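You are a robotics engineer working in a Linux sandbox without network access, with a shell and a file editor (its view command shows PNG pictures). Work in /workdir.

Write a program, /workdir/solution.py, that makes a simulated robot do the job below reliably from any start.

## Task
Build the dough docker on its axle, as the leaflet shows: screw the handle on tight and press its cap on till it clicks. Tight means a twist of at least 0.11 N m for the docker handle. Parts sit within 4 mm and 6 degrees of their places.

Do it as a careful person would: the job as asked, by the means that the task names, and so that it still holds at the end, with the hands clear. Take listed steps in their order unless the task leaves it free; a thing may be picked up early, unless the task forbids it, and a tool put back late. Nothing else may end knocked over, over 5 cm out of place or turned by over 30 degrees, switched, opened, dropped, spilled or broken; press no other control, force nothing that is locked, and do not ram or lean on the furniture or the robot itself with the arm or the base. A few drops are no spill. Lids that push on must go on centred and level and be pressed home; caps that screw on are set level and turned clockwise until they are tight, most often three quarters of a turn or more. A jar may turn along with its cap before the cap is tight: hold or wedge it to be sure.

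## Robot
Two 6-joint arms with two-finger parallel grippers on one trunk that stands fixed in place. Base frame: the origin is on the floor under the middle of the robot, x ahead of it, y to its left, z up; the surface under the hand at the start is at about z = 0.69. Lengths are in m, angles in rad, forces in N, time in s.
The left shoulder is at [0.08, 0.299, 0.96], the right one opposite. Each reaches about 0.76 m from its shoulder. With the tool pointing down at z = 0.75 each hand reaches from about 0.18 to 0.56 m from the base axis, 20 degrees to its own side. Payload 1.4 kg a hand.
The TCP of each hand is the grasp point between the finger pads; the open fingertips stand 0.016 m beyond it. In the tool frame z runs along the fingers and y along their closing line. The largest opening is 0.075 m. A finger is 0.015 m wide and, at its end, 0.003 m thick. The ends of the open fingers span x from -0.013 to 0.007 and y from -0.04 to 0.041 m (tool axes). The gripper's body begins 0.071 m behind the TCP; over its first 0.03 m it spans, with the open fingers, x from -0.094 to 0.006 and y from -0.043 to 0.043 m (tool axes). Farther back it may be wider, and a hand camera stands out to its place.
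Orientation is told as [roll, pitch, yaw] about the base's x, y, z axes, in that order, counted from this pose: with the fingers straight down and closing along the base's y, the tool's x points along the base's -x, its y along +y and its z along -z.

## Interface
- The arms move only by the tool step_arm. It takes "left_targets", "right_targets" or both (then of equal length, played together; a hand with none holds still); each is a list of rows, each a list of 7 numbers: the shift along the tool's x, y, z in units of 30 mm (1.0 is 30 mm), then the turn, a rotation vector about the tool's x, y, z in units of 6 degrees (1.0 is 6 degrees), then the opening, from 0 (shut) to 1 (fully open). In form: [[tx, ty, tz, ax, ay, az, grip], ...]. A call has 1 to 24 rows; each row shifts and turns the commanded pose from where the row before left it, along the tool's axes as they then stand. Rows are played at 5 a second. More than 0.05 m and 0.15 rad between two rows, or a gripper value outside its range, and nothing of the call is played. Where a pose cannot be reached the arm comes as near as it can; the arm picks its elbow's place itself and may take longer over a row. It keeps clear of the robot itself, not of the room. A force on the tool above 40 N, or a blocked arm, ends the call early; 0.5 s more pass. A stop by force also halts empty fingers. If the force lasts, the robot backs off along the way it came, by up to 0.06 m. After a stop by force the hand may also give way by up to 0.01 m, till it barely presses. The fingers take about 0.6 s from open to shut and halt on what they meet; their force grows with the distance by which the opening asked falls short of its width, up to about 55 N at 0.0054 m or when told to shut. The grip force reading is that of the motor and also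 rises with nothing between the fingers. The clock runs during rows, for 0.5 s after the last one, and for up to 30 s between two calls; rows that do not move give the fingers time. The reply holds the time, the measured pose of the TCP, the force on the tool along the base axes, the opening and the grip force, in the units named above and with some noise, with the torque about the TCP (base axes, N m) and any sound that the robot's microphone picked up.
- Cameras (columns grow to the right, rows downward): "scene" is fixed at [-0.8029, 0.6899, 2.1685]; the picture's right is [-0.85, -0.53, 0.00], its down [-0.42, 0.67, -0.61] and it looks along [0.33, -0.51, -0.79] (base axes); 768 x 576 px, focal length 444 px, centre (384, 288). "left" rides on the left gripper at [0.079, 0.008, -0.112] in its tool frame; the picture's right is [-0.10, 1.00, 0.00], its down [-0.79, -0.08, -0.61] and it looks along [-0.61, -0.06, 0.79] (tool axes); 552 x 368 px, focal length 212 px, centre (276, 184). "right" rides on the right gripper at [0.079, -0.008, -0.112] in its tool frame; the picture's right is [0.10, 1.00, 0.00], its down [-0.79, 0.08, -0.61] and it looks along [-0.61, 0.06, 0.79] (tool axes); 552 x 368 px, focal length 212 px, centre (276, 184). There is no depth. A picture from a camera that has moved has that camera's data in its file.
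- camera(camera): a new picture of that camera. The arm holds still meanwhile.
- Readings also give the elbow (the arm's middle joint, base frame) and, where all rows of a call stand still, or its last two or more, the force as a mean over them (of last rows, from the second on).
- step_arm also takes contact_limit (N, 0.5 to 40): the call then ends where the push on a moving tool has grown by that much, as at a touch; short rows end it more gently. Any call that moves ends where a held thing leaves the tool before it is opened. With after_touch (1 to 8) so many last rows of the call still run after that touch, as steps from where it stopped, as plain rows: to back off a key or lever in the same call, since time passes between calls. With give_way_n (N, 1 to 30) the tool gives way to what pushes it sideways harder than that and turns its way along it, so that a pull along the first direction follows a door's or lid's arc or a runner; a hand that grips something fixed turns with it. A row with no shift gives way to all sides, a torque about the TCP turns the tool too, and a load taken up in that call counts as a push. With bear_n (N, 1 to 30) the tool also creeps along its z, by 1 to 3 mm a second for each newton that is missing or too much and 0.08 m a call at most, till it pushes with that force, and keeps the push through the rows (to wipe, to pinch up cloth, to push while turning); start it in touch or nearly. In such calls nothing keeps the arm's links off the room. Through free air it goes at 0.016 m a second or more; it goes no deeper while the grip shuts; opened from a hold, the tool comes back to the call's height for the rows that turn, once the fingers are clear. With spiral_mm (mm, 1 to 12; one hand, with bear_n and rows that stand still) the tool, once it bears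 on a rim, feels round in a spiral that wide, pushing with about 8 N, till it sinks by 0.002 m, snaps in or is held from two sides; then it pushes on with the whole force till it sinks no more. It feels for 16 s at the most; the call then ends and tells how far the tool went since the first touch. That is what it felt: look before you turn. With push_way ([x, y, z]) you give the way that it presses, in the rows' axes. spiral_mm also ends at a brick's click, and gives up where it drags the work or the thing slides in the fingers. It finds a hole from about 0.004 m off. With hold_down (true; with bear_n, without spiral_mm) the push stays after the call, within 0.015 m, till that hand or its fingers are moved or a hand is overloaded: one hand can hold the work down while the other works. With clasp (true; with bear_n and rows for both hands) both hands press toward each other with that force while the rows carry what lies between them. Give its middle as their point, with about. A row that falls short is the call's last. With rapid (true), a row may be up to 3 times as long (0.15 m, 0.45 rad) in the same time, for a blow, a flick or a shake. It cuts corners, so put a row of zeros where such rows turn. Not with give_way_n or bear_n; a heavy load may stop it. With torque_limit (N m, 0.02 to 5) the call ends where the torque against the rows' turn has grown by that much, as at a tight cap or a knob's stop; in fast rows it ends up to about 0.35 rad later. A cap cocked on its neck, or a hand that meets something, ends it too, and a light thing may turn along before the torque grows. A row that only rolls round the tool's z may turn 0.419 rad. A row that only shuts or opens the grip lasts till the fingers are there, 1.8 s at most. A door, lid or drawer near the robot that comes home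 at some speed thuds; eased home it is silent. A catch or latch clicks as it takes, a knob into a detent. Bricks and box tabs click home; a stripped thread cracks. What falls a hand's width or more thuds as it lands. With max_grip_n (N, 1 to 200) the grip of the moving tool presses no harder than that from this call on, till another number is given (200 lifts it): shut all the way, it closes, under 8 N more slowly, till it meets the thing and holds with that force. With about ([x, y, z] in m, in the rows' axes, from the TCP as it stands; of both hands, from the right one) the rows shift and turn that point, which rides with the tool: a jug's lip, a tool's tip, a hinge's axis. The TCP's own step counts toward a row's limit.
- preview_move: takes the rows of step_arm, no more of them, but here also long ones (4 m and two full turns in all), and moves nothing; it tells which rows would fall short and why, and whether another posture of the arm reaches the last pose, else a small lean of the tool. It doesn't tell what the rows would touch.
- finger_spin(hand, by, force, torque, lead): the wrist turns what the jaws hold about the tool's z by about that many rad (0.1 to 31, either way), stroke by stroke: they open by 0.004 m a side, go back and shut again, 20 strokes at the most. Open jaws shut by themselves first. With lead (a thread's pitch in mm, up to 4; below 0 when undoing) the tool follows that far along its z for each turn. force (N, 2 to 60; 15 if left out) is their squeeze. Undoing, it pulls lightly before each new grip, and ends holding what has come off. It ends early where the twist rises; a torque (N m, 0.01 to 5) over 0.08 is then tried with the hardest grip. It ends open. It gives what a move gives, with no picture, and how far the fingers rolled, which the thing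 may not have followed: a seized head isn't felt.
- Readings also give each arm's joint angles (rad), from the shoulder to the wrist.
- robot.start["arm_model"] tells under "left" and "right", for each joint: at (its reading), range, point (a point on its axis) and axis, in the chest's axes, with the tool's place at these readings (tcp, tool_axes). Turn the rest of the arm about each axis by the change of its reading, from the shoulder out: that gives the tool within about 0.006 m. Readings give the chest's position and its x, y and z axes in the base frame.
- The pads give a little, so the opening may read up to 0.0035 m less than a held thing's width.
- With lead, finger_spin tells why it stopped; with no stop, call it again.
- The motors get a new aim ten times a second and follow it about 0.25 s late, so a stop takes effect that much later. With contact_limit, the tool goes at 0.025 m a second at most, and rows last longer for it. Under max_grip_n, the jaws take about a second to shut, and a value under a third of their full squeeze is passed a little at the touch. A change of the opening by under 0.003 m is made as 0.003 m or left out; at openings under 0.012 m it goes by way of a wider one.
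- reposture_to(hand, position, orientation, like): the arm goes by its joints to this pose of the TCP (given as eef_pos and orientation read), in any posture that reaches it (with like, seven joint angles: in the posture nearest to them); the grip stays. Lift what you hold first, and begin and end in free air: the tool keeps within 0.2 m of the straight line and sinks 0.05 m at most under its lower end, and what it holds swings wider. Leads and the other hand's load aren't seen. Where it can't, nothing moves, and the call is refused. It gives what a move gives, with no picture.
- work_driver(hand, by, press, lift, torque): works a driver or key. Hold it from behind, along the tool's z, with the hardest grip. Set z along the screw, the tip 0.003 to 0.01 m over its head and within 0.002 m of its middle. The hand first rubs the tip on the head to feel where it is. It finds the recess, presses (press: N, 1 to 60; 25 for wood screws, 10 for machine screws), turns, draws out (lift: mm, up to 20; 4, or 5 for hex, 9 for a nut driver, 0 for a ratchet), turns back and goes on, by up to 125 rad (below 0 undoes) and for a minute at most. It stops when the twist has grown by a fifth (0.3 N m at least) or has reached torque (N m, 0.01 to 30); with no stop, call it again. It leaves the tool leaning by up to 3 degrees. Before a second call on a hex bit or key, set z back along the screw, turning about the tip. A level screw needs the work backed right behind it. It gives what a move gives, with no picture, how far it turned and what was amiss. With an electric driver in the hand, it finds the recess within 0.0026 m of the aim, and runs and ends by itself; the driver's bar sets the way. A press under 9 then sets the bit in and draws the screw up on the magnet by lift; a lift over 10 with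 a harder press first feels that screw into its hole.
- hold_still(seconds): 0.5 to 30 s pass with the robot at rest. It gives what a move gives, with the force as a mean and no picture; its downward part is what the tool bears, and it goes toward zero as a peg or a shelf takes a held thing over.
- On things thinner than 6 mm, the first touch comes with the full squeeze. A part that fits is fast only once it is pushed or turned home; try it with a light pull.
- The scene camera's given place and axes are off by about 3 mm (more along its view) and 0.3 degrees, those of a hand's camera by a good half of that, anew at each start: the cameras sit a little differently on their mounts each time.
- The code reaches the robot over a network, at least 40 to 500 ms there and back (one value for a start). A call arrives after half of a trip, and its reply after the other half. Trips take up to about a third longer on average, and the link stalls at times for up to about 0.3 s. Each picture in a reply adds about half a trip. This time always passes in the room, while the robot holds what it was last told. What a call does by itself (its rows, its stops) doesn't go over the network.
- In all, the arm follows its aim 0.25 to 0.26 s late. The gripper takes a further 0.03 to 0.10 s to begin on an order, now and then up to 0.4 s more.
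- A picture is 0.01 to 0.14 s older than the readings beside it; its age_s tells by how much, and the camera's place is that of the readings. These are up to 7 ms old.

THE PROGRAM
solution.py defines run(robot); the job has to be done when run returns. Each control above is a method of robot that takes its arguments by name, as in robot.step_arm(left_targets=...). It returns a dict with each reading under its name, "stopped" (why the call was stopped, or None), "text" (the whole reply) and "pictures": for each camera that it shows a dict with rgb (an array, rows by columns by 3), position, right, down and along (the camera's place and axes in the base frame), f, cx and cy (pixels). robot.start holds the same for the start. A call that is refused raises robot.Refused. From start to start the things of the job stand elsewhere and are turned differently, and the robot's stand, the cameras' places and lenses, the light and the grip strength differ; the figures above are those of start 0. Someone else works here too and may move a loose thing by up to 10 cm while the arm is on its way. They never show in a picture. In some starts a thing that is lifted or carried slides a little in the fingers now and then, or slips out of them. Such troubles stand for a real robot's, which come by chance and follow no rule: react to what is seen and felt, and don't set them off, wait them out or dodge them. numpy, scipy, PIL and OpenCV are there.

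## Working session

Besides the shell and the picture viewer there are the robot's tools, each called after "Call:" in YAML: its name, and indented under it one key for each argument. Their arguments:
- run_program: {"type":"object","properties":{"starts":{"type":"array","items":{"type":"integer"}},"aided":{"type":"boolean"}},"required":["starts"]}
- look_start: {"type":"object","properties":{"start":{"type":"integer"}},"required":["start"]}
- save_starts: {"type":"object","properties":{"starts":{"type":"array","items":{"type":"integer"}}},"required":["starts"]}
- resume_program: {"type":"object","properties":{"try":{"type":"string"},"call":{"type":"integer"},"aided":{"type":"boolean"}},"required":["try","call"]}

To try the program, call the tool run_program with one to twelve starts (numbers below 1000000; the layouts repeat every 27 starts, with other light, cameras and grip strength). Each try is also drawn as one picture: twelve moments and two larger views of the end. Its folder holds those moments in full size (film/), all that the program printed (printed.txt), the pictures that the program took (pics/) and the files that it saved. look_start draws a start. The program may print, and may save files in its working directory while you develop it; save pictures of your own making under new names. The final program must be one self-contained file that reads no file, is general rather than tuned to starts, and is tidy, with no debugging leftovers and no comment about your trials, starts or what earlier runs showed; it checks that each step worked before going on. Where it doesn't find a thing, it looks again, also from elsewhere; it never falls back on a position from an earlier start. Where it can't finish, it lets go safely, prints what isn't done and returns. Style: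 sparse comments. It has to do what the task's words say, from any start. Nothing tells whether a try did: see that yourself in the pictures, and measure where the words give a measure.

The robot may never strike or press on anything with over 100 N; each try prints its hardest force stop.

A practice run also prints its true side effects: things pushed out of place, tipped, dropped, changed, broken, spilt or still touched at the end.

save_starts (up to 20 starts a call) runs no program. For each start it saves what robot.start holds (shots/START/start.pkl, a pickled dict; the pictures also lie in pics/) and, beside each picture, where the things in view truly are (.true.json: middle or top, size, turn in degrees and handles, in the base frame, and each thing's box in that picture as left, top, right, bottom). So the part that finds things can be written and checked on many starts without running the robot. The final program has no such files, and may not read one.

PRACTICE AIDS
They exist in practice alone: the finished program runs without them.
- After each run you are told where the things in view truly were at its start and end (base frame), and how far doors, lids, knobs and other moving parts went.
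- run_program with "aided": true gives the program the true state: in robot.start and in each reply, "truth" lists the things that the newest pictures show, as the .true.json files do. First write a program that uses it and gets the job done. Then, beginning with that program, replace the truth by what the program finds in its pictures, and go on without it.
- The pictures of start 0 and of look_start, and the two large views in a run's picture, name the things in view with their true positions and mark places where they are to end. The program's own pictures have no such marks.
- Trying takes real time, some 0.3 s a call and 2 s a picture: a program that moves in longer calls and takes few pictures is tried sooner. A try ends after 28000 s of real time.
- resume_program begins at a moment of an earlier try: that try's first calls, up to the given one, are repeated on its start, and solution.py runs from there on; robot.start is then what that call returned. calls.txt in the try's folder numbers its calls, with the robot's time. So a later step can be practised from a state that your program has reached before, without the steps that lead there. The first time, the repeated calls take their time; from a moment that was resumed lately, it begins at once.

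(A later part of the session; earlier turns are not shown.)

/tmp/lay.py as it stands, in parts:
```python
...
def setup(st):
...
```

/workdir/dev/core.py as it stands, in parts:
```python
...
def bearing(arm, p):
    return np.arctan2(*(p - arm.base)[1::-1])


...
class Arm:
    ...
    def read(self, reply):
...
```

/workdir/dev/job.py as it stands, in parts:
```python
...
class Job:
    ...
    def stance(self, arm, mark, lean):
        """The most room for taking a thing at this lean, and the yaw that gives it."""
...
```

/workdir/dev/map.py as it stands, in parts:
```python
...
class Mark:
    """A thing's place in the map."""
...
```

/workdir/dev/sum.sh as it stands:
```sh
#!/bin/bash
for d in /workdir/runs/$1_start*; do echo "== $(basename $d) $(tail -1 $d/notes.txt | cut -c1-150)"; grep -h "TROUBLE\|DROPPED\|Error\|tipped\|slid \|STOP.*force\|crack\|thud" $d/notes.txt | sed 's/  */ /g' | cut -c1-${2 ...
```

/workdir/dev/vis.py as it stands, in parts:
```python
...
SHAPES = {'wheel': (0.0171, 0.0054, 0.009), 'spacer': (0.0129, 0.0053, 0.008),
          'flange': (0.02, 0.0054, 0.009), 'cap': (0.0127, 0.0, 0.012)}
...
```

Call:
run_program:
  starts: [35,37,48,53,47,39,46,44,49,52,32,51]
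  aided: true

```text
start 35: the program ran to its end; ended at 1412 s after 684 calls; force stops 0; side effects: none; picture: runs/027_start35/film.png
truly, at the start (base frame, m): end flange middle [0.254, 0.175, 0.706], turned -90.0 degrees; pin wheel middle [0.49, 0.227, 0.706], turned 62.0 degrees; spacer ring middle [0.469, 0.03, 0.706], turned -56.0 degrees; pin wheel middle [0.564, 0.419, 0.701], turned -125.0 degrees; spacer ring middle [0.459, -0.04, 0.706], turned -22.0 degrees; pin wheel middle [0.274, 0.446, 0.706], turned 34.0 degrees; spacer ring middle [0.474, -0.11, 0.706], turned 12.0 degrees; pin wheel middle [0.251, 0.351, 0.706], turned -52.0 degrees; spacer ring middle [0.346, 0.004, 0.706], turned 150.0 degrees; pin wheel middle [0.384, 0.365, 0.706], turned 63.0 degrees; spacer ring middle [0.379, -0.05, 0.706], turned 80.0 degrees; pin wheel middle [0.37, 0.533, 0.706], turned 89.0 degrees; spacer ring middle [0.394, -0.12, 0.706], turned 114.0 degrees; pin wheel middle [0.37, 0.214, 0.706], turned -139.0 degrees; end flange middle [0.254, 0.095, 0.706], turned 148.0 degrees; docker handle middle [0.434, -0.185, 0.737], turned -90.0 degrees
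truly, at the end (base frame, m): end flange middle [0.184, 0.241, 0.706], turned -79.0 degrees; pin wheel middle [0.359, 0.14, 0.788], turned 38.0 degrees; spacer ring middle [0.36, 0.14, 0.814], turned -15.0 degrees; pin wheel middle [0.359, 0.14, 0.889], turned 151.0 degrees; spacer ring middle [0.36, 0.14, 0.847], turned -26.0 degrees; pin wheel middle [0.36, 0.139, 0.856], turned -90.0 degrees; spacer ring middle [0.359, 0.139, 0.881], turned -58.0 degrees; pin wheel middle [0.36, 0.139, 0.822], turned -150.0 degrees; spacer ring middle [0.359, 0.14, 0.797], turned 146.0 degrees; pin wheel middle [0.36, 0.14, 0.805], turned -15.0 degrees; spacer ring middle [0.36, 0.14, 0.83], turned 84.0 degrees; pin wheel middle [0.36, 0.14, 0.839], turned 3.0 degrees; spacer ring middle [0.36, 0.14, 0.864], turned 120.0 degrees; pin wheel middle [0.36, 0.14, 0.872], turned -158.0 degrees; end flange middle [0.359, 0.139, 0.779], turned 170.0 degrees; docker handle middle [0.434, -0.185, 0.737], turned -90.0 degrees

start 37: the program ran to its end; ended at 2290 s after 1030 calls; force stops 0; side effects: none; picture: runs/027_start37/film.png
truly, at the start (base frame, m): end flange middle [0.354, 0.025, 0.706], turned -90.0 degrees; pin wheel middle [0.395, 0.134, 0.706], turned -137.0 degrees; spacer ring middle [0.569, -0.12, 0.706], turned -56.0 degrees; pin wheel middle [0.664, 0.301, 0.701], turned 109.0 degrees; spacer ring middle [0.559, -0.19, 0.706], turned -22.0 degrees; pin wheel middle [0.542, 0.321, 0.706], turned -93.0 degrees; spacer ring middle [0.574, -0.26, 0.706], turned 12.0 degrees; pin wheel middle [0.436, 0.334, 0.706], turned 173.0 degrees; spacer ring middle [0.489, -0.082, 0.706], turned -74.0 degrees; pin wheel middle [0.441, 0.228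, 0.706], turned 19.0 degrees; spacer ring middle [0.479, -0.2, 0.706], turned 80.0 degrees; pin wheel middle [0.286, 0.144, 0.706], turned 148.0 degrees; spacer ring middle [0.494, -0.27, 0.706], turned 114.0 degrees; pin wheel middle [0.566, 0.239, 0.706], turned 166.0 degrees; end flange middle [0.354, -0.055, 0.706], turned 148.0 degrees; docker handle middle [0.534, -0.335, 0.737], turned -90.0 degrees
truly, at the end (base frame, m): end flange middle [0.459, -0.01, 0.779], turned -91.0 degrees; pin wheel middle [0.459, -0.01, 0.788], turned -148.0 degrees; pin wheel middle [0.458, -0.01, 0.889], turned 62.0 degrees; pin wheel middle [0.459, -0.01, 0.839], turned -148.0 degrees; spacer ring middle [0.458, -0.01, 0.881], turned 38.0 degrees; pin wheel middle [0.459, -0.01, 0.856], turned 121.0 degrees; pin wheel middle [0.458, -0.01, 0.872], turned -30.0 degrees; pin wheel middle [0.459, -0.01, 0.805], turned -178.0 degrees; pin wheel middle [0.459, -0.01, 0.822], turned 119.0 degrees; end flange middle [0.458, -0.01, 0.898], turned 156.0 degrees; docker handle middle [0.459, -0.01, 0.942], turned 8.0 degrees; handle cap middle [0.459, -0.01, 0.975], turned 102.0 degrees

start 48: the program ran to its end; ended at 2891 s after 1259 calls; force stops 0; side effects: none; picture: runs/027_start48/film.png
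truly, at the start (base frame, m): end flange middle [0.354, 0.025, 0.706], turned -90.0 degrees; pin wheel middle [0.336, 0.189, 0.706], turned 172.0 degrees; spacer ring middle [0.569, -0.12, 0.706], turned -56.0 degrees; pin wheel middle [0.543, 0.047, 0.706], turned -80.0 degrees; spacer ring middle [0.559, -0.19, 0.706], turned -22.0 degrees; pin wheel middle [0.452, 0.397, 0.706], turned 174.0 degrees; spacer ring middle [0.574, -0.26, 0.706], turned 12.0 degrees; pin wheel middle [0.38, 0.308, 0.706], turned 102.0 degrees; spacer ring middle [0.422, -0.092, 0.706], turned 82.0 degrees; pin wheel middle [0.484, 0.215, 0.706], turned 63.0 degrees; spacer ring middle [0.479, -0.2, 0.706], turned 80.0 degrees; pin wheel middle [0.653, 0.312, 0.705], turned -59.0 degrees; spacer ring middle [0.494, -0.27, 0.706], turned 114.0 degrees; pin wheel middle [0.298, 0.104, 0.706], turned -30.0 degrees; end flange middle [0.354, -0.055, 0.706], turned 148.0 degrees; docker handle middle [0.534, -0.335, 0.737], turned -90.0 degrees
truly, at the end (base frame, m): end flange middle [0.459, -0.01, 0.779], turned -99.0 degrees; pin wheel middle [0.459, -0.01, 0.872], turned 113.0 degrees; pin wheel middle [0.459, -0.01, 0.788], turned -38.0 degrees; pin wheel middle [0.459, -0.01, 0.839], turned 110.0 degrees; spacer ring middle [0.459, -0.01, 0.881], turned 30.0 degrees; pin wheel middle [0.459, -0.01, 0.822], turned 52.0 degrees; pin wheel middle [0.459, -0.01, 0.805], turned 23.0 degrees; pin wheel middle [0.459, -0.01, 0.889], turned -95.0 degrees; spacer ring middle [0.459, -0.01, 0.864], turned -175.0 degrees; pin wheel middle [0.459, -0.01, 0.856], turned -28.0 degrees; end flange middle [0.459, -0.01, 0.898], turned 147.0 degrees; docker handle middle [0.459, -0.01, 0.942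], turned 7.0 degrees; handle cap middle [0.459, -0.01, 0.975], turned -71.0 degrees

start 53: the program ran to its end; ended at 1866 s after 835 calls; force stops 0; side effects: none; picture: runs/027_start53/film.png
truly, at the start (base frame, m): end flange middle [0.354, 0.175, 0.706], turned -90.0 degrees; pin wheel middle [0.48, 0.265, 0.706], turned 8.0 degrees; spacer ring middle [0.569, 0.03, 0.706], turned -56.0 degrees; pin wheel middle [0.34, 0.251, 0.706], turned -40.0 degrees; spacer ring middle [0.559, -0.04, 0.706], turned -22.0 degrees; pin wheel middle [0.591, 0.225, 0.706], turned 94.0 degrees; spacer ring middle [0.574, -0.11, 0.706], turned 12.0 degrees; pin wheel middle [0.521, 0.55, 0.706], turned 168.0 degrees; pin wheel middle [0.507, 0.36, 0.706], turned 129.0 degrees; spacer ring middle [0.479, -0.05, 0.706], turned 80.0 degrees; pin wheel middle [0.632, 0.515, 0.706], turned -178.0 degrees; spacer ring middle [0.494, -0.12, 0.706], turned 114.0 degrees; pin wheel middle [0.373, 0.425, 0.706], turned -53.0 degrees; end flange middle [0.354, 0.095, 0.706], turned 148.0 degrees; docker handle middle [0.534, -0.185, 0.737], turned -90.0 degrees; handle cap middle [0.381, 0.016, 0.708], turned 0.0 degrees
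truly, at the end (base frame, m): end flange middle [0.459, 0.14, 0.779], turned -114.0 degrees; pin wheel middle [0.459, 0.14, 0.788], turned -27.0 degrees; pin wheel middle [0.459, 0.14, 0.822], turned -93.0 degrees; pin wheel middle [0.459, 0.14, 0.805], turned 64.0 degrees; pin wheel middle [0.459, 0.14, 0.889], turned 92.0 degrees; pin wheel middle [0.459, 0.14, 0.839], turned 91.0 degrees; pin wheel middle [0.459, 0.14, 0.872], turned 122.0 degrees; pin wheel middle [0.459, 0.14, 0.855], turned -120.0 degrees; end flange middle [0.459, 0.14, 0.898], turned 138.0 degrees; docker handle middle [0.459, 0.139, 0.942], turned 23.0 degrees; handle cap middle [0.459, 0.139, 0.975], turned -1.0 degrees; docker axle middle [0.459, 0.139, 0.81], turned -90.0 degrees; floured tray middle [0.553, -0.503, 0.707], turned -88.0 degrees

start 47: the program ran to its end; ended at 2042 s after 1012 calls; force stops 1, the hardest at 40 N; side effects: none; picture: runs/027_start47/film.png
truly, at the start (base frame, m): end flange middle [0.304, 0.175, 0.706], turned -90.0 degrees; pin wheel middle [0.376, 0.24, 0.706], turned 0.0 degrees; spacer ring middle [0.519, 0.03, 0.706], turned -56.0 degrees; spacer ring middle [0.509, -0.04, 0.706], turned -22.0 degrees; pin wheel middle [0.585, 0.514, 0.706], turned 170.0 degrees; spacer ring middle [0.524, -0.11, 0.706], turned 12.0 degrees; pin wheel middle [0.236, 0.251, 0.706], turned -90.0 degrees; spacer ring middle [0.396, 0.034, 0.706], turned -153.0 degrees; pin wheel middle [0.398, 0.377, 0.706], turned 166.0 degrees; spacer ring middle [0.429, -0.05, 0.706], turned 80.0 degrees; pin wheel middle [0.357, 0.54, 0.706], turned 56.0 degrees; spacer ring middle [0.444, -0.12, 0.706], turned 114.0 degrees; pin wheel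 middle [0.282, 0.376, 0.706], turned -42.0 degrees; end flange middle [0.304, 0.095, 0.706], turned 148.0 degrees; docker handle middle [0.484, -0.185, 0.737], turned -90.0 degrees; handle cap middle [0.486, 0.128, 0.708], turned -16.0 degrees
truly, at the end (base frame, m): end flange middle [0.409, 0.14, 0.779], turned -88.0 degrees; pin wheel middle [0.409, 0.139, 0.872], turned -59.0 degrees; pin wheel middle [0.409, 0.14, 0.788], turned -29.0 degrees; pin wheel middle [0.409, 0.14, 0.805], turned 89.0 degrees; pin wheel middle [0.409, 0.139, 0.889], turned -119.0 degrees; pin wheel middle [0.409, 0.14, 0.856], turned -162.0 degrees; pin wheel middle [0.409, 0.14, 0.839], turned -60.0 degrees; pin wheel middle [0.409, 0.14, 0.822], turned -153.0 degrees; end flange middle [0.409, 0.139, 0.898], turned 153.0 degrees; docker handle middle [0.409, 0.14, 0.942], turned 20.0 degrees; handle cap middle [0.409, 0.14, 0.975], turned -34.0 degrees; floured tray middle [0.496, -0.528, 0.707], turned -90.0 degrees; docker axle middle [0.409, 0.14, 0.81], turned -90.0 degrees

start 39: the program ran to its end; ended at 2164 s after 823 calls; force stops 0; side effects: dd wheel7 on the floor; picture: runs/027_start39/film.png
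truly, at the start (base frame, m): end flange middle [0.254, 0.225, 0.706], turned -90.0 degrees; pin wheel middle [0.481, 0.341, 0.706], turned -160.0 degrees; spacer ring middle [0.469, 0.08, 0.706], turned -56.0 degrees; pin wheel middle [0.246, 0.465, 0.706], turned -57.0 degrees; spacer ring middle [0.459, 0.01, 0.706], turned -22.0 degrees; pin wheel middle [0.513, 0.531, 0.706], turned 25.0 degrees; spacer ring middle [0.474, -0.06, 0.706], turned 12.0 degrees; pin wheel middle [0.523, 0.443, 0.706], turned 174.0 degrees; spacer ring middle [0.397, 0.068, 0.706], turned -27.0 degrees; pin wheel middle [0.349, 0.428, 0.706], turned -21.0 degrees; spacer ring middle [0.379, 0.0, 0.706], turned 80.0 degrees; pin wheel middle [0.339, 0.547, 0.706], turned 73.0 degrees; spacer ring middle [0.394, -0.07, 0.706], turned 114.0 degrees; pin wheel middle [0.2, 0.344, 0.706], turned -20.0 degrees; end flange middle [0.254, 0.145, 0.706], turned 148.0 degrees; docker handle middle [0.434, -0.135, 0.737], turned -90.0 degrees
truly, at the end (base frame, m): end flange middle [0.359, 0.19, 0.779], turned -125.0 degrees; pin wheel middle [0.359, 0.19, 0.788], turned 153.0 degrees; spacer ring middle [0.36, 0.19, 0.814], turned -91.0 degrees; pin wheel middle [0.36, 0.19, 0.822], turned -174.0 degrees; spacer ring middle [0.359, 0.19, 0.847], turned -31.0 degrees; pin wheel middle [0.359, 0.19, 0.873], turned -58.0 degrees; spacer ring middle [0.36, 0.19, 0.881], turned 27.0 degrees; pin wheel middle [0.36, 0.19, 0.839], turned 114.0 degrees; spacer ring middle [0.359, 0.189, 0.797], turned -7.0 degrees; pin wheel middle [0.359, 0.189, 0.805], turned -97.0 degrees; spacer ring middle [0.36, 0.19, 0.83], turned 78.0 degrees; pin wheel middle [0.359, 0.19, 0.856], turned 3.0 degrees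; spacer ring middle [0.359, 0.19, 0.864], turned 110.0 degrees; end flange middle [0.203, 0.163, 0.706], turned 143.0 degrees; docker handle middle [0.434, -0.135, 0.737], turned -90.0 degrees; handle cap middle [0.347, 0.045, 0.708], turned 102.0 degrees

start 46: the program ran to its end; ended at 1744 s after 808 calls; force stops 0; side effects: none; picture: runs/027_start46/film.png
truly, at the start (base frame, m): end flange middle [0.254, 0.175, 0.706], turned -90.0 degrees; pin wheel middle [0.244, 0.34, 0.706], turned -160.0 degrees; spacer ring middle [0.469, 0.03, 0.706], turned -56.0 degrees; pin wheel middle [0.541, 0.414, 0.706], turned -45.0 degrees; spacer ring middle [0.459, -0.04, 0.706], turned -22.0 degrees; pin wheel middle [0.282, 0.426, 0.706], turned 117.0 degrees; spacer ring middle [0.474, -0.11, 0.706], turned 12.0 degrees; pin wheel middle [0.497, 0.209, 0.706], turned 12.0 degrees; spacer ring middle [0.407, -0.005, 0.706], turned -26.0 degrees; pin wheel middle [0.384, 0.365, 0.706], turned 63.0 degrees; spacer ring middle [0.379, -0.05, 0.706], turned 80.0 degrees; pin wheel middle [0.424, 0.472, 0.706], turned 60.0 degrees; spacer ring middle [0.394, -0.12, 0.706], turned 114.0 degrees; pin wheel middle [0.301, 0.538, 0.706], turned 10.0 degrees; end flange middle [0.254, 0.095, 0.706], turned 148.0 degrees; docker handle middle [0.434, -0.185, 0.737], turned -90.0 degrees
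truly, at the end (base frame, m): end flange middle [0.359, 0.14, 0.898], turned -65.0 degrees; pin wheel middle [0.359, 0.14, 0.889], turned 90.0 degrees; pin wheel middle [0.359, 0.14, 0.805], turned -99.0 degrees; pin wheel middle [0.359, 0.14, 0.855], turned -17.0 degrees; pin wheel middle [0.359, 0.14, 0.788], turned -2.0 degrees; pin wheel middle [0.359, 0.14, 0.839], turned -4.0 degrees; pin wheel middle [0.359, 0.14, 0.822], turned 1.0 degrees; pin wheel middle [0.359, 0.14, 0.872], turned -92.0 degrees; end flange middle [0.359, 0.14, 0.779], turned -174.0 degrees; docker handle middle [0.359, 0.14, 0.942], turned 17.0 degrees; handle cap middle [0.359, 0.14, 0.975], turned 176.0 degrees; floured tray middle [0.46, -0.506, 0.707], turned -87.0 degrees; docker axle middle [0.359, 0.14, 0.81], turned -90.0 degrees

start 44: the program ran to its end; ended at 2075 s after 895 calls; force stops 0; side effects: none; picture: runs/027_start44/film.png
truly, at the start (base frame, m): end flange middle [0.354, 0.125, 0.706], turned -90.0 degrees; pin wheel middle [0.604, 0.193, 0.706], turned 45.0 degrees; spacer ring middle [0.569, -0.02, 0.706], turned -56.0 degrees; pin wheel middle [0.585, 0.333, 0.706], turned -59.0 degrees; spacer ring middle [0.559, -0.09, 0.706], turned -22.0 degrees; pin wheel middle [0.481, 0.404, 0.706], turned 92.0 degrees; spacer ring middle [0.574, -0.16, 0.706], turned 12.0 degrees; pin wheel middle [0.486, 0.187, 0.706], turned -177.0 degrees; spacer ring middle [0.53, 0.088, 0.706], turned -18.0 degrees; pin wheel middle [0.484, 0.315, 0.706], turned 63.0 degrees; spacer ring middle [0.479, -0.1, 0.706], turned 80.0 degrees; pin wheel middle [0.365, 0.403, 0.706], turned -44.0 degrees; spacer ring middle [0.494, -0.17, 0.706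], turned 114.0 degrees; pin wheel middle [0.299, 0.22, 0.706], turned -75.0 degrees; end flange middle [0.354, 0.045, 0.706], turned 148.0 degrees; docker handle middle [0.534, -0.235, 0.737], turned -90.0 degrees
truly, at the end (base frame, m): end flange middle [0.459, 0.09, 0.779], turned -110.0 degrees; pin wheel middle [0.459, 0.09, 0.805], turned -4.0 degrees; pin wheel middle [0.459, 0.09, 0.856], turned -123.0 degrees; pin wheel middle [0.459, 0.09, 0.872], turned 27.0 degrees; pin wheel middle [0.459, 0.09, 0.788], turned 178.0 degrees; pin wheel middle [0.459, 0.09, 0.839], turned 23.0 degrees; pin wheel middle [0.459, 0.09, 0.889], turned -125.0 degrees; pin wheel middle [0.459, 0.09, 0.822], turned -85.0 degrees; end flange middle [0.459, 0.09, 0.898], turned 137.0 degrees; docker handle middle [0.459, 0.09, 0.942], turned 18.0 degrees; handle cap middle [0.459, 0.09, 0.975], turned 36.0 degrees

start 49: the program ran to its end; ended at 1924 s after 914 calls; force stops 0; side effects: none; picture: runs/027_start49/film.png
truly, at the start (base frame, m): end flange middle [0.354, 0.075, 0.706], turned -90.0 degrees; pin wheel middle [0.6, 0.147, 0.706], turned 59.0 degrees; spacer ring middle [0.569, -0.07, 0.706], turned -56.0 degrees; pin wheel middle [0.585, 0.354, 0.706], turned 139.0 degrees; spacer ring middle [0.559, -0.14, 0.706], turned -22.0 degrees; pin wheel middle [0.36, 0.263, 0.706], turned 74.0 degrees; spacer ring middle [0.574, -0.21, 0.706], turned 12.0 degrees; pin wheel middle [0.438, 0.338, 0.706], turned 85.0 degrees; spacer ring middle [0.521, -0.055, 0.706], turned 173.0 degrees; pin wheel middle [0.498, 0.256, 0.706], turned 89.0 degrees; spacer ring middle [0.479, -0.15, 0.706], turned 80.0 degrees; pin wheel middle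 [0.589, 0.255, 0.706], turned 143.0 degrees; spacer ring middle [0.494, -0.22, 0.706], turned 114.0 degrees; pin wheel middle [0.329, 0.184, 0.706], turned -175.0 degrees; end flange middle [0.354, -0.005, 0.706], turned 148.0 degrees; docker handle middle [0.534, -0.285, 0.737], turned -90.0 degrees
truly, at the end (base frame, m): end flange middle [0.459, 0.04, 0.779], turned -97.0 degrees; pin wheel middle [0.459, 0.04, 0.788], turned 30.0 degrees; pin wheel middle [0.459, 0.04, 0.889], turned 123.0 degrees; pin wheel middle [0.459, 0.04, 0.839], turned 31.0 degrees; pin wheel middle [0.459, 0.04, 0.872], turned 30.0 degrees; pin wheel middle [0.459, 0.04, 0.822], turned 61.0 degrees; pin wheel middle [0.459, 0.04, 0.856], turned 96.0 degrees; pin wheel middle [0.459, 0.04, 0.805], turned -174.0 degrees; end flange middle [0.459, 0.041, 0.898], turned 154.0 degrees; docker handle middle [0.459, 0.04, 0.942], turned 11.0 degrees; handle cap middle [0.459, 0.04, 0.975], turned 25.0 degrees

start 52: the program ran to its end; ended at 1554 s after 767 calls; force stops 0; side effects: none; picture: runs/027_start52/film.png
truly, at the start (base frame, m): end flange middle [0.304, 0.175, 0.706], turned -90.0 degrees; pin wheel middle [0.486, 0.256, 0.706], turned 115.0 degrees; spacer ring middle [0.519, 0.03, 0.706], turned -56.0 degrees; pin wheel middle [0.529, 0.355, 0.706], turned -39.0 degrees; spacer ring middle [0.509, -0.04, 0.706], turned -22.0 degrees; pin wheel middle [0.562, 0.459, 0.706], turned -56.0 degrees; spacer ring middle [0.524, -0.11, 0.706], turned 12.0 degrees; pin wheel middle [0.298, 0.412, 0.706], turned -109.0 degrees; spacer ring middle [0.446, 0.06, 0.706], turned 1.0 degrees; pin wheel middle [0.389, 0.324, 0.706], turned -15.0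 degrees; spacer ring middle [0.429, -0.05, 0.706], turned 80.0 degrees; pin wheel middle [0.458, 0.545, 0.706], turned 148.0 degrees; spacer ring middle [0.444, -0.12, 0.706], turned 114.0 degrees; pin wheel middle [0.382, 0.228, 0.706], turned -148.0 degrees; end flange middle [0.304, 0.095, 0.706], turned 148.0 degrees; docker handle middle [0.484, -0.185, 0.737], turned -90.0 degrees
truly, at the end (base frame, m): end flange middle [0.409, 0.14, 0.898], turned -56.0 degrees; pin wheel middle [0.409, 0.14, 0.805], turned 84.0 degrees; pin wheel middle [0.409, 0.14, 0.839], turned -91.0 degrees; pin wheel middle [0.409, 0.14, 0.872], turned -122.0 degrees; pin wheel middle [0.409, 0.14, 0.855], turned 126.0 degrees; pin wheel middle [0.409, 0.14, 0.822], turned -61.0 degrees; pin wheel middle [0.409, 0.139, 0.889], turned 58.0 degrees; pin wheel middle [0.409, 0.14, 0.788], turned -120.0 degrees; end flange middle [0.409, 0.14, 0.779], turned 143.0 degrees; docker handle middle [0.409, 0.14, 0.942], turned 19.0 degrees; handle cap middle [0.409, 0.14, 0.975], turned 50.0 degrees; docker axle middle [0.409, 0.14, 0.81], turned -90.0 degrees; floured tray middle [0.504, -0.517, 0.707], turned -89.0 degrees

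start 32: the program ran to its end; ended at 1684 s after 770 calls; force stops 0; side effects: none; picture: runs/027_start32/film.png
truly, at the start (base frame, m): end flange middle [0.304, 0.175, 0.706], turned -90.0 degrees; pin wheel middle [0.564, 0.284, 0.706], turned 18.0 degrees; spacer ring middle [0.519, 0.03, 0.706], turned -56.0 degrees; pin wheel middle [0.553, 0.4, 0.706], turned -122.0 degrees; spacer ring middle [0.509, -0.04, 0.706], turned -22.0 degrees; pin wheel middle [0.406, 0.462, 0.706], turned -53.0 degrees; spacer ring middle [0.524, -0.11, 0.706], turned 12.0 degrees; pin wheel middle [0.424, 0.236, 0.706], turned 5.0 degrees; spacer ring middle [0.373, 0.028, 0.706], turned 30.0 degrees; pin wheel middle [0.356, 0.367, 0.706], turned -155.0 degrees; spacer ring middle [0.429, -0.05, 0.706], turned 80.0 degrees; pin wheel middle [0.463, 0.552, 0.706], turned -168.0 degrees; spacer ring middle [0.444, -0.12, 0.706], turned 114.0 degrees; pin wheel middle [0.316, 0.253, 0.706], turned 74.0 degrees; end flange middle [0.304, 0.095, 0.706], turned 148.0 degrees; docker handle middle [0.484, -0.185, 0.737], turned -90.0 degrees
truly, at the end (base frame, m): end flange middle [0.408, 0.14, 0.779], turned -81.0 degrees; pin wheel middle [0.409, 0.14, 0.822], turned -30.0 degrees; pin wheel middle [0.408, 0.14, 0.839], turned 177.0 degrees; pin wheel middle [0.409, 0.14, 0.856], turned -120.0 degrees; pin wheel middle [0.409, 0.14, 0.788], turned 31.0 degrees; pin wheel middle [0.409, 0.14, 0.872], turned 152.0 degrees; pin wheel middle [0.409, 0.14, 0.889], turned 125.0 degrees; pin wheel middle [0.408, 0.14, 0.805], turned 84.0 degrees; end flange middle [0.409, 0.14, 0.898], turned 152.0 degrees; docker handle middle [0.409, 0.14,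 0.942], turned 21.0 degrees; handle cap middle [0.409, 0.14, 0.975], turned 3.0 degrees; docker axle middle [0.409, 0.14, 0.81], turned -90.0 degrees; floured tray middle [0.515, -0.529, 0.707], turned -88.0 degrees

start 51: the program ran to its end; ended at 1747 s after 791 calls; force stops 0; side effects: none; picture: runs/027_start51/film.png
truly, at the start (base frame, m): end flange middle [0.304, 0.175, 0.706], turned -90.0 degrees; pin wheel middle [0.541, 0.352, 0.706], turned -27.0 degrees; spacer ring middle [0.519, 0.03, 0.706], turned -56.0 degrees; pin wheel middle [0.292, 0.399, 0.706], turned 59.0 degrees; spacer ring middle [0.509, -0.04, 0.706], turned -22.0 degrees; pin wheel middle [0.55, 0.505, 0.706], turned 166.0 degrees; spacer ring middle [0.524, -0.11, 0.706], turned 12.0 degrees; pin wheel middle [0.43, 0.251, 0.706], turned 177.0 degrees; spacer ring middle [0.405, 0.005, 0.706], turned 101.0 degrees; pin wheel middle [0.434, 0.365, 0.706], turned 63.0 degrees; spacer ring middle [0.429, -0.05, 0.706], turned 80.0 degrees; pin wheel middle [0.382, 0.484, 0.706], turned 101.0 degrees; spacer ring middle [0.444, -0.12, 0.706], turned 114.0 degrees; pin wheel middle [0.331, 0.297, 0.706], turned 64.0 degrees; end flange middle [0.304, 0.095, 0.706], turned 148.0 degrees; docker handle middle [0.484, -0.185, 0.737], turned -90.0 degrees
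truly, at the end (base frame, m): end flange middle [0.409, 0.14, 0.779], turned -77.0 degrees; pin wheel middle [0.409, 0.14, 0.839], turned -93.0 degrees; pin wheel middle [0.409, 0.14, 0.856], turned -61.0 degrees; pin wheel middle [0.409, 0.14, 0.889], turned 89.0 degrees; pin wheel middle [0.409, 0.14, 0.788], turned 149.0 degrees; pin wheel middle [0.409, 0.14, 0.822], turned 5.0 degrees; pin wheel middle [0.409, 0.14, 0.872], turned 31.0 degrees; pin wheel middle [0.409, 0.14, 0.805], turned 38.0 degrees; end flange middle [0.409, 0.14, 0.898], turned 141.0 degrees; docker handle middle [0.409, 0.14, 0.942], turned 19.0 degrees; handle cap middle [0.409, 0.14, 0.975], turned 18.0 degrees; floured tray middle [0.505, -0.508, 0.707], turned -87.0 degrees; docker axle middle [0.409, 0.14, 0.81], turned -91.0 degrees
```

```bash
cd /workdir; dev/sum.sh 027 125 9
```

```text
== 027_start32 [770] END []
[47] slid TRUE wheel d=[ 65.3 -32.6 2.1] yaw 5.0 tilt 0
[713] TROUBLE the cap is not where it was
== 027_start35 [684] END ['thread a flange', 'set the handle on', 'tighten it', 'press the cap on']
[60] tipped 0.4356 [0.5645 0.4161 0.7013] TRUE wheel d=[ 0.5 -2.9 0.3] yaw -125.0 tilt 22
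[63] TROUBLE the flange is not where it was
[130] TROUBLE the wheel was not gripped well
[527] TROUBLE the spacer is not where it was
[593] slid TRUE wheel d=[-18.4 1.1 0.2] yaw -126.0 tilt 0
[617] TROUBLE the wheel was not gripped well
[656] TROUBLE the flange is not where it was
[680] slid TRUE flange d=[ 68.5 -24.3 0.4] yaw -79.0 tilt 0
[683] TROUBLE a flange cannot be reached
== 027_start37 [1030] END []
[86] tipped 0.5803 [0.6584 0.3052 0.6984] TRUE wheel d=[-5.6 4.2 -2.6] yaw 109.0 tilt 21
[308] TROUBLE the wheel is not where it was
[703] slid TRUE wheel d=[-33.5 4.7 0.8] yaw 110.0 tilt 0
[990] TROUBLE the cap is not where it was
== 027_start39 [823] END ['thread a wheel', 'thread a flange', 'set the handle on', 'tighten it', 'press the cap on']
[84] TROUBLE the flange is not where it was
[555] TEXT step_arm heard: thud, thud
[563] slid TRUE board d=[-48.8 213.5 -11.5] yaw -90.0 tilt 0
[725] TROUBLE no wheel was found
[821] tipped 0.3172 [ 0.1532 -0.0131 0.6998] TRUE flange d=[ -49.8 -176.1 -6.2] yaw 143.0 tilt 0
[821] TROUBLE a wheel cannot be reached
[821] TROUBLE a wheel cannot be reached
[821] TROUBLE a wheel cannot be reached
[821] TROUBLE a wheel cannot be reached
== 027_start44 [895] END []
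[60] slid TRUE ring d=[-0.9 11.8 -0. ] yaw -19.0 tilt 0
[223] TROUBLE the spacer is not where it was
[629] TROUBLE the wheel slipped out of the fingers
== 027_start46 [808] END []
[772] TROUBLE the cap is not where it was
== 027_start47 [1012] END []
[129] TROUBLE the wheel was not gripped well
[152] TEXT step_arm heard: thud | stopped in row 10 (left hand): the held thing left the tool; the commanded pose is now the 
[152] TROUBLE the wheel slipped out of the fingers
[251] TROUBLE the wheel was not gripped well
[411] TROUBLE the wheel was not gripped well
[435] TROUBLE the wheel was not gripped well
[577] slid TRUE wheel d=[-1.3 8.1 0.5] yaw -11.0 tilt 0
[673] TROUBLE the wheel is not where it was
[693] slid TRUE wheel d=[ -5.2 -18.4 0.5] yaw -79.0 tilt 0
== 027_start48 [1259] END []
[61] tipped 0.6372 [0.657 0.3122 0.7044] TRUE wheel d=[ 4. 0.2 -0.6] yaw -59.0 tilt 30
[194] TROUBLE the wheel was not gripped well
[304] TROUBLE the wheel was not gripped well
[515] TROUBLE the wheel was not gripped well
[519] TROUBLE the wheel is not where it was
[537] TROUBLE the wheel was not gripped well
[541] TROUBLE the wheel is not where it was
[651] slid TRUE wheel d=[ 5. -25.4 0.5] yaw 152.0 tilt 0
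[750] TROUBLE the wheel is not where it was
== 027_start49 [914] END []
[605] TROUBLE the wheel was not gripped well
[867] TROUBLE the cap is not where it was
== 027_start51 [791] END []
== 027_start52 [767] END []
[38] TROUBLE the flange is not where it was
== 027_start53 [835] END []
[74] slid TRUE ring d=[ 3.1 13.1 -0. ] yaw -77.0 tilt 0
[208] TROUBLE the spacer is not where it was
```

```bash
cd /workdir/runs; awk -F'[][]' '$2>=535 && $2<=565' 027_start39/notes.txt | grep -v "solid" | cut -c1-230 | head -40; echo; awk -F'[][]' '$2>=656' 027_start35/notes.txt | grep -v "solid" | cut -c1-230 | head -42
```

```text
[535] mate (0.0 -0.9 5.6) 9.8/0/0.3/[-0.4 0.1] 3.9/1/0.4/[-0.9 0.3] 0.7/2/1.5/[-0.6 0.1] -1.0/2/1.1/[-0.3 0.2]
[536] lower 0.8875 [ 0.834  -0.247   0.8447] [-1.1 -0.4  1.3]
[539] stacked spacer 1.0 TRUE ring d=[ 3.1 -2.4  0.5] yaw 27.0 tilt 0
[539] plan wheel [0.2058 0.344  0.7065] -0.0231 ('left', -1.1482, 0.0)
[539] slide plan [0.2058 0.344  0.7065] 0.012 ('left', array([-0.5393, -0.2342, -0.8089]), array([ 0.1039,  0.06  , -0.    ]))
[542]    target 0.5578 (np.True_, array([-0.6327,  0.4401]))
[542] look left 2 1 0.5364
[544]    target 0.6471 (np.True_, array([0.7091, 0.8364]))
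[544] look left 1 1 0.0636
[555] TEXT step_arm heard: thud, thud
[557] hook (0.4 -41.1 21.4) (0.3 0.5 9.1) 16.4/0/0.5/[-5.3 -0.8] 13.2/0/0.4/[-6.0 -1.0] 11.5/5/3.2/[-4.3 -0.6] 11.3/2/3.9/[-6.5 -0.9] 11.4/6/4.2/[-4.9 -0.7] 11.6/2/3.6/[-6.8 -1.0] 11.7/3/3.0/[-6.6 -1.0] 11.7/0/3.0/[-6.9 -0.9] 9.9/
[557] hooked [-53.9589  -7.2542  -5.8757] [-0.5  0.4  1.2] TRUE flange d=[  3.3 180.5   0.6] yaw 143.0 tilt 0
[559] drawn [-70.0749 -15.3357  -6.8307] [-2.2 -2.   3.7]
[563] look left 0 0 
[563] slid TRUE board d=[-48.8 213.5 -11.5] yaw -90.0 tilt 0
[563] search wheel [0.3102 0.4035 0.702 ]

[656]    target 0.9507 (False, array([19.1043,  4.7808]))
[656] look left 2 1 0.55
[656] TROUBLE the flange is not where it was
[656] plan flange [0.2008 0.246  0.7065] -0.0222 ('left', -1.0061, 0.0)
[656] slide plan [0.2008 0.246  0.7065] 0.0118 ('left', array([-0.3423, -0.4781, -0.8089]), array([ 0.052, -0.03 ,  0.   ]))
[659]    target 0.5285 (np.True_, array([ 0.1078, -1.8111]))
[659] look left 1 1 0.9595
[661]    target 0.5368 (np.True_, array([ 0.1072, -0.7567]))
[661] look left 3 1 0.432
[674] hook (-0.4 -48.4 22.1) (-0.4 -0.9 11.3) 19.0/1/0.7/[-4.9 0.0] 16.6/2/1.4/[-4.3 0.0] 14.5/4/2.0/[-3.9 -0.1] 12.4/3/1.3/[-4.4 0.0] 11.1/7/2.6/[-3.4 -0.0] 11.0/12/2.8/[-2.5 -0.8] 11.1/11/3.1/[-3.0 -0.8] 11.3/10/3.5/[-2.7 -1.7] 
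[674] hooked [-24.213   -6.4174   1.5597] [-0.3  0.   2.4] TRUE flange d=[20.5  0.7  0.4] yaw -80.0 tilt 0
[675]    target 0.7953 (False, array([  0.6095, -12.9273]))
[675] look left 0 0 
[676] drawn [-31.0683  -2.1459  -6.968 ] [-1.3  1.4  4.2]
[680] look left 2 0 
[680] slid TRUE flange d=[ 68.5 -24.3   0.4] yaw -79.0 tilt 0
[680] search flange [0.2525 0.2167 0.702 ]
[683]    new flange [0.182  0.2387 0.7065] 0.555
[683] look left 2 2 0.99
[683] plan flange [0.1826 0.2381 0.7065] -0.0344 ('right', 2.6265, 0.7)
[683] slide plan [0.1826 0.2381 0.7065] -1.0 []
[683] TROUBLE a flange cannot be reached
[683] plan flange [0.1826 0.2381 0.7065] -0.0344 ('right', 2.6265, 0.7)
[683] slide plan [0.1826 0.2381 0.7065] -1.0 []
[683] TROUBLE a flange cannot be reached
[683] plan flange [0.1826 0.2381 0.7065] -0.0344 ('right', 2.6265, 0.7)
[683] slide plan [0.1826 0.2381 0.7065] -1.0 []
[683] TROUBLE a flange cannot be reached
[683] plan flange [0.1826 0.2381 0.7065] -0.0344 ('right', 2.6265, 0.7)
[683] slide plan [0.1826 0.2381 0.7065] -1.0 []
[683] TROUBLE a flange cannot be reached
[683] plan flange [0.1826 0.2381 0.7065] -0.0344 ('right', 2.6265, 0.7)
[683] slide plan [0.1826 0.2381 0.7065] -1.0 []
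[683] TROUBLE a flange cannot be reached
[683] plan flange [0.1826 0.2381 0.7065] -0.0344 ('right', 2.6265, 0.7)
[683] slide plan [0.1826 0.2381 0.7065] -1.0 []
[683] TROUBLE a flange cannot be reached
[683] plan flange [0.1826 0.2381 0.7065] -0.0344 ('right', 2.6265, 0.7)
[683] slide plan [0.1826 0.2381 0.7065] -1.0 []
[683] TROUBLE a flange cannot be reached
[684] END ['thread a flange', 'set the handle on', 'tighten it', 'press the cap on']
```

```bash
cd /workdir/dev; cat > /tmp/t42.py <<'E'
exec(open('/tmp/lay.py').read())
job=setup(12); arm=job.left; print(arm.limits.T)
for m in job.map.marks:
    if m.kind in SHAPES: m.here=False
for kind in ('flange',):
  for y in (0.1,0.2,0.25,0.3,0.36,0.44):
    for x in (0.18,0.2,0.22,0.24,0.26):
        m=Mark(kind,[x,y,0.7065],(1,1,1)); s=''
        for lean in (-0.55,-0.4,-0.25,-0.1,0.15,0.38):
            g,yaw=job.stance(arm,m,lean); s+=' %5.1f'%(g*1e3 if g>-1 else np.nan)+('/%4.1f'%(yaw-bearing(arm,m.p)) if yaw is not None else '/    ')
        r=max(job.stance(job.right,m,l)[0] for l in (-0.25,0.2,0.35,0.5,0.7))
        print(x,y,s,' R %.0f'%(r*1e3),flush=True)
E
python3 /tmp/t42.py
```

```text
[[-2.583 -1.536  0.035 -1.536  0.035 -2.059]
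 [ 3.019  2.059  3.054  1.536  3.107  2.059]]
0.18 0.1    1.2/ 0.5 -13.0/ 1.8 -23.5/ 1.1 -32.9/ 1.0 -50.7/-0.2 -39.9/ 1.1  R -24
0.2 0.1   19.0/ 0.3   3.3/ 0.2  -9.7/ 1.9 -21.7/-0.2 -29.4/-0.2 -33.5/-0.6  R -10
0.22 0.1   22.0/ 0.0  20.5/ 0.2   7.9/ 0.0   0.7/-0.2 -11.1/-0.3 -14.5/-0.6  R 6
0.24 0.1   22.0/ 0.0  22.0/ 0.0  22.0/ 0.0  18.2/-0.2   9.9/-0.3   4.7/-0.6  R 20
0.26 0.1   22.0/-0.0  22.0/-0.0  22.0/-0.0  22.0/-0.0  22.0/-0.3  21.4/-0.5  R 22
0.18 0.2    1.3/ 1.3 -12.9/ 1.4 -23.5/ 1.4 -32.9/ 1.4 -50.4/-0.5 -39.9/ 0.5  R -35
0.2 0.2    9.9/ 1.4   3.7/ 1.4  -8.9/-0.3 -21.0/-0.5 -29.8/ 1.8 -33.8/-1.0  R -16
0.22 0.2   13.0/-0.5  12.0/ 1.4   7.3/ 1.4   1.0/ 1.6 -10.8/-0.6 -14.8/-1.0  R -7
0.24 0.2   12.0/ 1.9  12.0/ 1.9  14.7/-0.8  17.6/-0.5  10.1/-0.6   4.6/-1.0  R 8
0.26 0.2    7.9/-1.3   8.1/-1.3  10.7/-1.3  13.0/-1.3  11.2/-1.3  15.6/-0.6  R 17
0.18 0.25    1.3/ 1.0 -13.1/ 1.1 -23.5/ 1.1 -32.9/ 1.1 -50.8/-0.8 -41.6/-1.8  R -44
0.2 0.25   17.4/ 0.8   3.7/-0.5  -9.0/ 1.3 -20.9/ 1.4 -29.8/-0.8 -34.0/-1.3  R -25
0.22 0.25   15.5/ 1.0  16.1/ 0.8   9.5/ 1.3  -1.0/-0.8  -9.7/ 1.4 -13.8/-1.3  R -10
0.24 0.25   13.4/ 1.1  13.6/ 1.1  14.2/ 1.1  12.0/ 1.3   9.7/ 1.4   5.7/-1.3  R 7
0.26 0.25   14.6/ 1.3  14.2/ 1.3  13.8/ 1.3  12.7/ 1.3  12.5/ 1.3  13.1/-1.0  R 16
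0.18 0.3    1.4/ 0.6 -13.9/ 0.6 -23.5/ 0.8 -32.9/ 0.8 -49.4/-1.1 -50.1/ 1.8  R -49
0.2 0.3   19.0/ 0.6   3.4/ 0.8  -9.6/-1.0 -21.7/-1.1 -29.4/-1.1 -33.5/ 1.6  R -31
0.22 0.3   22.0/ 0.0  18.9/ 0.6  10.3/ 1.0  -1.7/-1.1  -9.4/-1.1 -14.3/-1.6  R -12
0.24 0.3   20.6/ 0.2  20.9/ 0.0  18.4/ 0.6  14.7/ 1.0  10.6/-1.1   5.5/-1.6  R 6
0.26 0.3   22.0/ 0.3  22.0/ 0.3  21.8/-0.0  19.1/ 0.6  14.4/ 1.0  12.0/-1.1  R 21
0.18 0.36    1.4/ 0.2 -13.8/-1.1 -23.5/-1.1 -32.9/-1.3 -44.1/-1.3 -41.6/ 1.8  R -1000
0.2 0.36   18.8/ 0.2   2.1/ 0.3 -10.8/ 0.5 -18.9/ 0.6 -25.2/-1.3 -34.7/ 1.1  R -1000
0.22 0.36   22.0/ 0.0  21.6/ 0.5   8.8/-1.3  -0.2/-1.4  -8.5/-1.4 -14.6/-1.3  R -1000
0.24 0.36   22.0/ 0.0  22.0/ 0.0  21.5/ 0.5  17.1/ 0.8  10.7/-1.4   5.3/ 1.3  R -1000
0.26 0.36   22.0/ 0.0  22.0/ 0.0  22.0/ 0.0  21.5/ 0.5  16.6/ 0.8  14.8/ 0.8  R -1000
0.18 0.44    5.0/ 0.8   1.4/ 0.6  -2.7/ 0.6 -11.3/-1.3 -18.8/-1.0 -27.9/-1.0  R -1000
0.2 0.44   20.2/ 0.2  13.4/ 0.5   6.3/-1.4   1.7/-1.3  -3.9/-1.1 -11.3/-1.0  R -1000
0.22 0.44   22.0/-0.0  20.2/-0.0  20.9/ 0.5  13.8/-1.3   7.9/-1.3  -0.4/-1.1  R -1000
0.24 0.44   22.0/ 0.0  22.0/ 0.0  22.0/ 0.2  21.9/ 0.5  14.9/-1.1  13.7/-1.1  R -1000
0.26 0.44   22.0/-0.0  22.0/-0.0  22.0/-0.0  22.0/ 0.2  21.4/ 0.5  18.5/ 0.6  R -1000
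```

```bash
cd /workdir/runs; for b in 025 027; do echo $b $(cat ${b}_start*/notes.txt | grep -c "not gripped well") $(cat ${b}_start*/notes.txt | grep -c "] landed") $(cat ${b}_start*/notes.txt | grep -c "] shut"); done; for s in 47 48 35 49; do echo == $s; grep -h "middle" 027_start$s/notes.txt | awk '{printf "%s%s ", substr($3,1,1), substr($4,1,4)}' | cut -c1-260; echo; grep -B14 "not gripped well" 027_start$s/notes.txt | grep "landed\|seen\|shut\|TROUBLE" | sed 's/  */ /g' | cut -c1-110 | head -30; done
```

```text
025 1 403 256
027 12 390 259
== 47
l0.13 l0.25 l0.29 l0.32 l0.35 l0.29 l0.27 l0.22 l0.22 l0.38 l0.36 l0.30 l0.57 l0.54 l0.48 l0.11 l0.35 l0.46 l0.18 l0.12 l0.20 l0.27 l0.34 l0.08 l0.07 l0.06 l0.32 l0.48 l0.54 l0.24 l0.18 l0.17 l0.26 l0.39 l0.45 l0.36 l0.19 l0.11 r-0.9 r-1.2 l0.28 l0.27 l0.30 r-

[118] landed [-1.5865 -1.6172 8.5283] tip -0.5 [-0.8 0.4 7.2] TRUE wheel d=[-3.4 1. 0.7] yaw 0.0 tilt 0
[121] seen [ 1.311 -1.1511 12.848 ] 8.1852
[127] landed [-2.0379 -0.6495 5.8132] tip 1.2 [-1.6 0.5 8.1] TRUE wheel d=[-3.2 0.8 0.3] yaw 0.0 tilt 0
[128] seen [-1.3314 -0.4094 5.5134] 1.2064
[129] shut 0.0 [-2.7988 0.4015 5.6389] [-1.2 -0.9 5.5]
[129] TROUBLE the wheel was not gripped well
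[234] landed [-1.397 -0.3447 6.209 ] tip 1.8 [0. 0.1 4.9] TRUE wheel d=[-2. 3.2 0.5] yaw 56.0 tilt 0
[235] seen [-0.9436 -0.3761 6.1867] 1.7958
[242] landed [-0.7871 -0.514 6.124 ] tip 1.7 [-0.4 -0.9 6.1] TRUE wheel d=[-3.3 3. 0.5] yaw 56.0 tilt 0
[243] seen [-1.068 -0.8785 6.1209] 1.7
[250] landed [-0.6046 0.1832 6.4647] tip 2.0 [-0.3 -0.8 6.1] TRUE wheel d=[-3.4 3.4 0.5] yaw 56.0 tilt 0
[251] shut 0.0 [-0.5292 -0.1315 8.9011] [0.8 0.4 0.6]
[251] TROUBLE the wheel was not gripped well
[401] landed [-0.8682 -1.2074 9.2238] tip 0.1 [-0.4 0.1 4.4] TRUE wheel d=[-3.3 1.2 0.5] yaw 176.0 tilt 0
[404] seen [ 1.9535 -1.2964 12.6862] 8.2686
[409] landed [-1.4844 -0.4008 5.9203] tip 1.5 [ 0.3 -0.1 3.9] TRUE wheel d=[-3.3 0.9 0.5] yaw 176.0 tilt 0
[410] seen [-1.944 -0.5649 5.956 ] 1.4898
[411] shut 0.0 [-1.9143 -1.778 8.8894] [-0.1 -0.1 -0.5]
[411] TROUBLE the wheel was not gripped well
[428] seen [-1.3402 -0.0759 6.5114] 1.6716
[433] landed [-1.2917 -0.2387 6.1855] tip 1.3 [-0.4 -0.9 6.9] TRUE wheel d=[-3.5 1.3 0.2] yaw -177.0 tilt 0
[434] seen [-1.4532 0.0342 6.1902] 1.3236
[435] shut 0.0 [-2.6748 0.6455 8.7112] [ 0.2 0.2 -0.3]
[435] TROUBLE the wheel was not gripped well
[705] landed [-0.7173 0.3975 9.4562] tip 0.4 [-1. 0. 9.4] TRUE wheel d=[-2.9 1.5 0.6] yaw -79.0 tilt 0
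[708] seen [ 2.4821 4.0135 12.4297] 8.3086
[715] landed [-1.1538 -0.6017 5.7614] tip 2.0 [-1.1 1.1 10. ] TRUE wheel d=[-3.5 1.6 -0.1] yaw -79.0 tilt 0
[716] seen [-1.3055 -0.7475 6.0974] 1.5233
[717] shut 0.0113 [-0.9548 1.5996 8.3835] [0.8 1.1 1. ]
[717] TROUBLE the wheel was not gripped well
== 48
l-1.6 l-2.2 l-2.7 l-3.0 l-2.9 l-2.6 l-2.5 l-2.2 l-2.3 l-2.6 l-2.8 r0.40 r0.79 l-2.6 l-2.4 l-2.3 l-2.5 l-2.5 l-2.7 r0.78 r0.81 l-2.5 l-2.3 l-2.2 l-2.4 l-2.5 l-2.7 r0.86 r0.99 l-2.5 l-2.3 l-2.3 r0.72 r0.74 l-2.3 l-2.3 l-2.2 l-2.2 l-2.4 l-2.6 r0.85 r0.93 l-2.4 l-

[181] landed [-2.493 -0.777 8.5568] tip -0.7 [-0.4 1.4 7. ] TRUE wheel d=[ 0.8 -0.1 0.7] yaw -30.0 tilt 0
[184] seen [ 2.5483 -0.2727 14.7665] 10.008
[192] landed [-3.1931 -1.458 5.4796] tip 0.7 [0. 1.8 9. ] TRUE wheel d=[ 0.9 -0.4 0.4] yaw -30.0 tilt 0
[193] seen [-3.4748 -1.4027 5.211 ] 0.7225
[194] shut 0.024 [-3.5266 1.4353 7.0805] [-3.3 4.1 19.7]
[194] TROUBLE the wheel was not gripped well
[290] seen [ 3.052 -1.1323 13.7571] 9.0592
[296] landed [-3.6313 0.1624 5.3905] tip 0.7 [-1. 0.1 8.1] TRUE wheel d=[ 0.9 -1.3 -0.6] yaw 172.0 tilt 0
[297] seen [-3.8775 -0.4131 5.184 ] 0.5461
[302] landed [-0.9286 -0.5287 6.2597] tip 1.6 [-0.4 0.5 7.4] TRUE wheel d=[ 0.5 -1. 0.4] yaw 172.0 tilt 0
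[303] seen [-0.8914 0.1147 6.2212] 1.5537
[304] shut 0.0149 [-5.7101 3.4385 0.4492] [-0.5 -0.5 0.8]
[304] TROUBLE the wheel was not gripped well
[502] landed [-1.1937 -0.483 9.062 ] tip 0.0 [-0.8 0.5 7.1] TRUE wheel d=[-0.1 -1.6 0.7] yaw -31.0 tilt 0
[505] seen [ 0.0569 1.4173 12.6719] 8.1041
[513] landed [-0.9083 -1.074 5.8079] tip 1.0 [-1.9 0.2 9.5] TRUE wheel d=[ 0.4 -2.4 -0.4] yaw -31.0 tilt 0
[514] seen [ 0.2017 -1.0185 5.4976] 0.8901
[515] shut 0.0144 [-0.5308 -1.1485 4.0191] [-0.3 0.1 3.4]
[515] TROUBLE the wheel was not gripped well
[527] landed [-0.206 -0.3447 9.1396] tip -0.4 [-0.1 2.3 7.3] TRUE wheel d=[-0.5 -2.9 0.5] yaw -33.0 tilt 0
[530] seen [ 1.7253 0.0229 13.2258] 8.1239
[535] landed [-2.4105 -0.8104 6.214 ] tip 1.1 [-0.8 1.6 6.8] TRUE wheel d=[ 0.1 -3.7 -0.8] yaw -33.0 tilt 0
[536] seen [-1.3861 -0.7568 5.9394] 1.107
[537] shut 0.0148 [-3.8493 4.3783 0.7825] [-0.2 0.4 -1. ]
[537] TROUBLE the wheel was not gripped well
== 35
l0.50 l0.79 l0.97 l1.03 l1.08 l0.89 l0.66 l0.58 l0.41 l0.72 l0.83 l1.06 l0.84 l0.44 l0.35 l0.46 l0.54 l0.55 l0.60 l0.51 l0.46 l0.46 l0.51 l0.53 l0.86 l0.53 l0.41 l0.46 l0.59 l0.69 l0.63 l0.38 l0.18 l0.28 l0.35 l0.52 l0.76 l1.36 l1.49 r0.24 r0.32 l1.06 l0.71 l0

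[119] landed [-1.4522 0.4377 8.836 ] tip -0.4 [-0.3 0.7 4.4] TRUE wheel d=[ 1.3 -1.9 0.7] yaw -139.0 tilt 0
[122] seen [-0.8715 5.186 14.3363] 9.5404
[128] landed [-0.5964 -1.0255 6.049 ] tip 1.8 [-1.8 0.9 8.4] TRUE wheel d=[ 1.1 -1.6 -0.3] yaw -139.0 tilt 1
[129] seen [-0.2861 -1.2229 6.0973] 1.4354
[130] shut 0.0286 [ 0.4235 -1.4697 7.2637] [-2.2 1.7 13.5]
[130] TROUBLE the wheel was not gripped well
[609] seen [ 3.443 1.1152 14.859 ] 9.9194
[611] landed [-1.2737 0.6662 6.6066] tip 1.8 [ 0.2 -0.4 5.3] TRUE wheel d=[ 1. -3.1 0.2] yaw -126.0 tilt 0
[612] seen [-1.0297 0.8125 6.2739] 1.7558
[615] landed [-0.9009 0.4742 6.106 ] tip 1.6 [-1.2 -0.1 4.5] TRUE wheel d=[ 0.7 -3.2 0.5] yaw -126.0 tilt 0
[616] seen [-0.919 0.3165 6.1063] 1.5857
[617] shut 0.0 [-0.4057 0.2522 8.8072] [-0.7 -0.3 3.7]
[617] TROUBLE the wheel was not gripped well
== 49
l0.14 l0.24 l0.28 l0.34 l0.35 l0.30 l0.09 l0.05 r0.06 r0.08 l0.08 l0.08 l0.17 l0.20 l0.08 l0.08 r0.00 r-0.0 l0.08 l0.14 l0.22 l0.23 l0.02 l-0.0 r-0.3 r-0.5 l0.14 l0.32 l0.37 l0.36 l0.19 l0.17 r-0.4 r-0.3 l0.17 l0.31 l0.37 l0.46 l0.30 l0.21 r-0.3 r-0.3 l0.20 l0

[595] landed [ 0.8064 -1.3435 8.9842] tip -0.2 [-0.6 -0.2 5.9] TRUE wheel d=[-4.1 -4.7 0.5] yaw 139.0 tilt 0
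[599] seen [ 1.75 -0.6151 13.3528] 8.7013
[603] landed [-2.6993 -0.9034 5.5753] tip 1.0 [-2.9 0.8 5.5] TRUE wheel d=[-3.2 -5.3 0.3] yaw 139.0 tilt 0
[604] seen [-1.3856 -0.7684 5.4094] 0.998
[605] shut 0.0006 [-0.6176 -0.7588 7.8126] [-1.6 0. 6.1]
[605] TROUBLE the wheel was not gripped well
```

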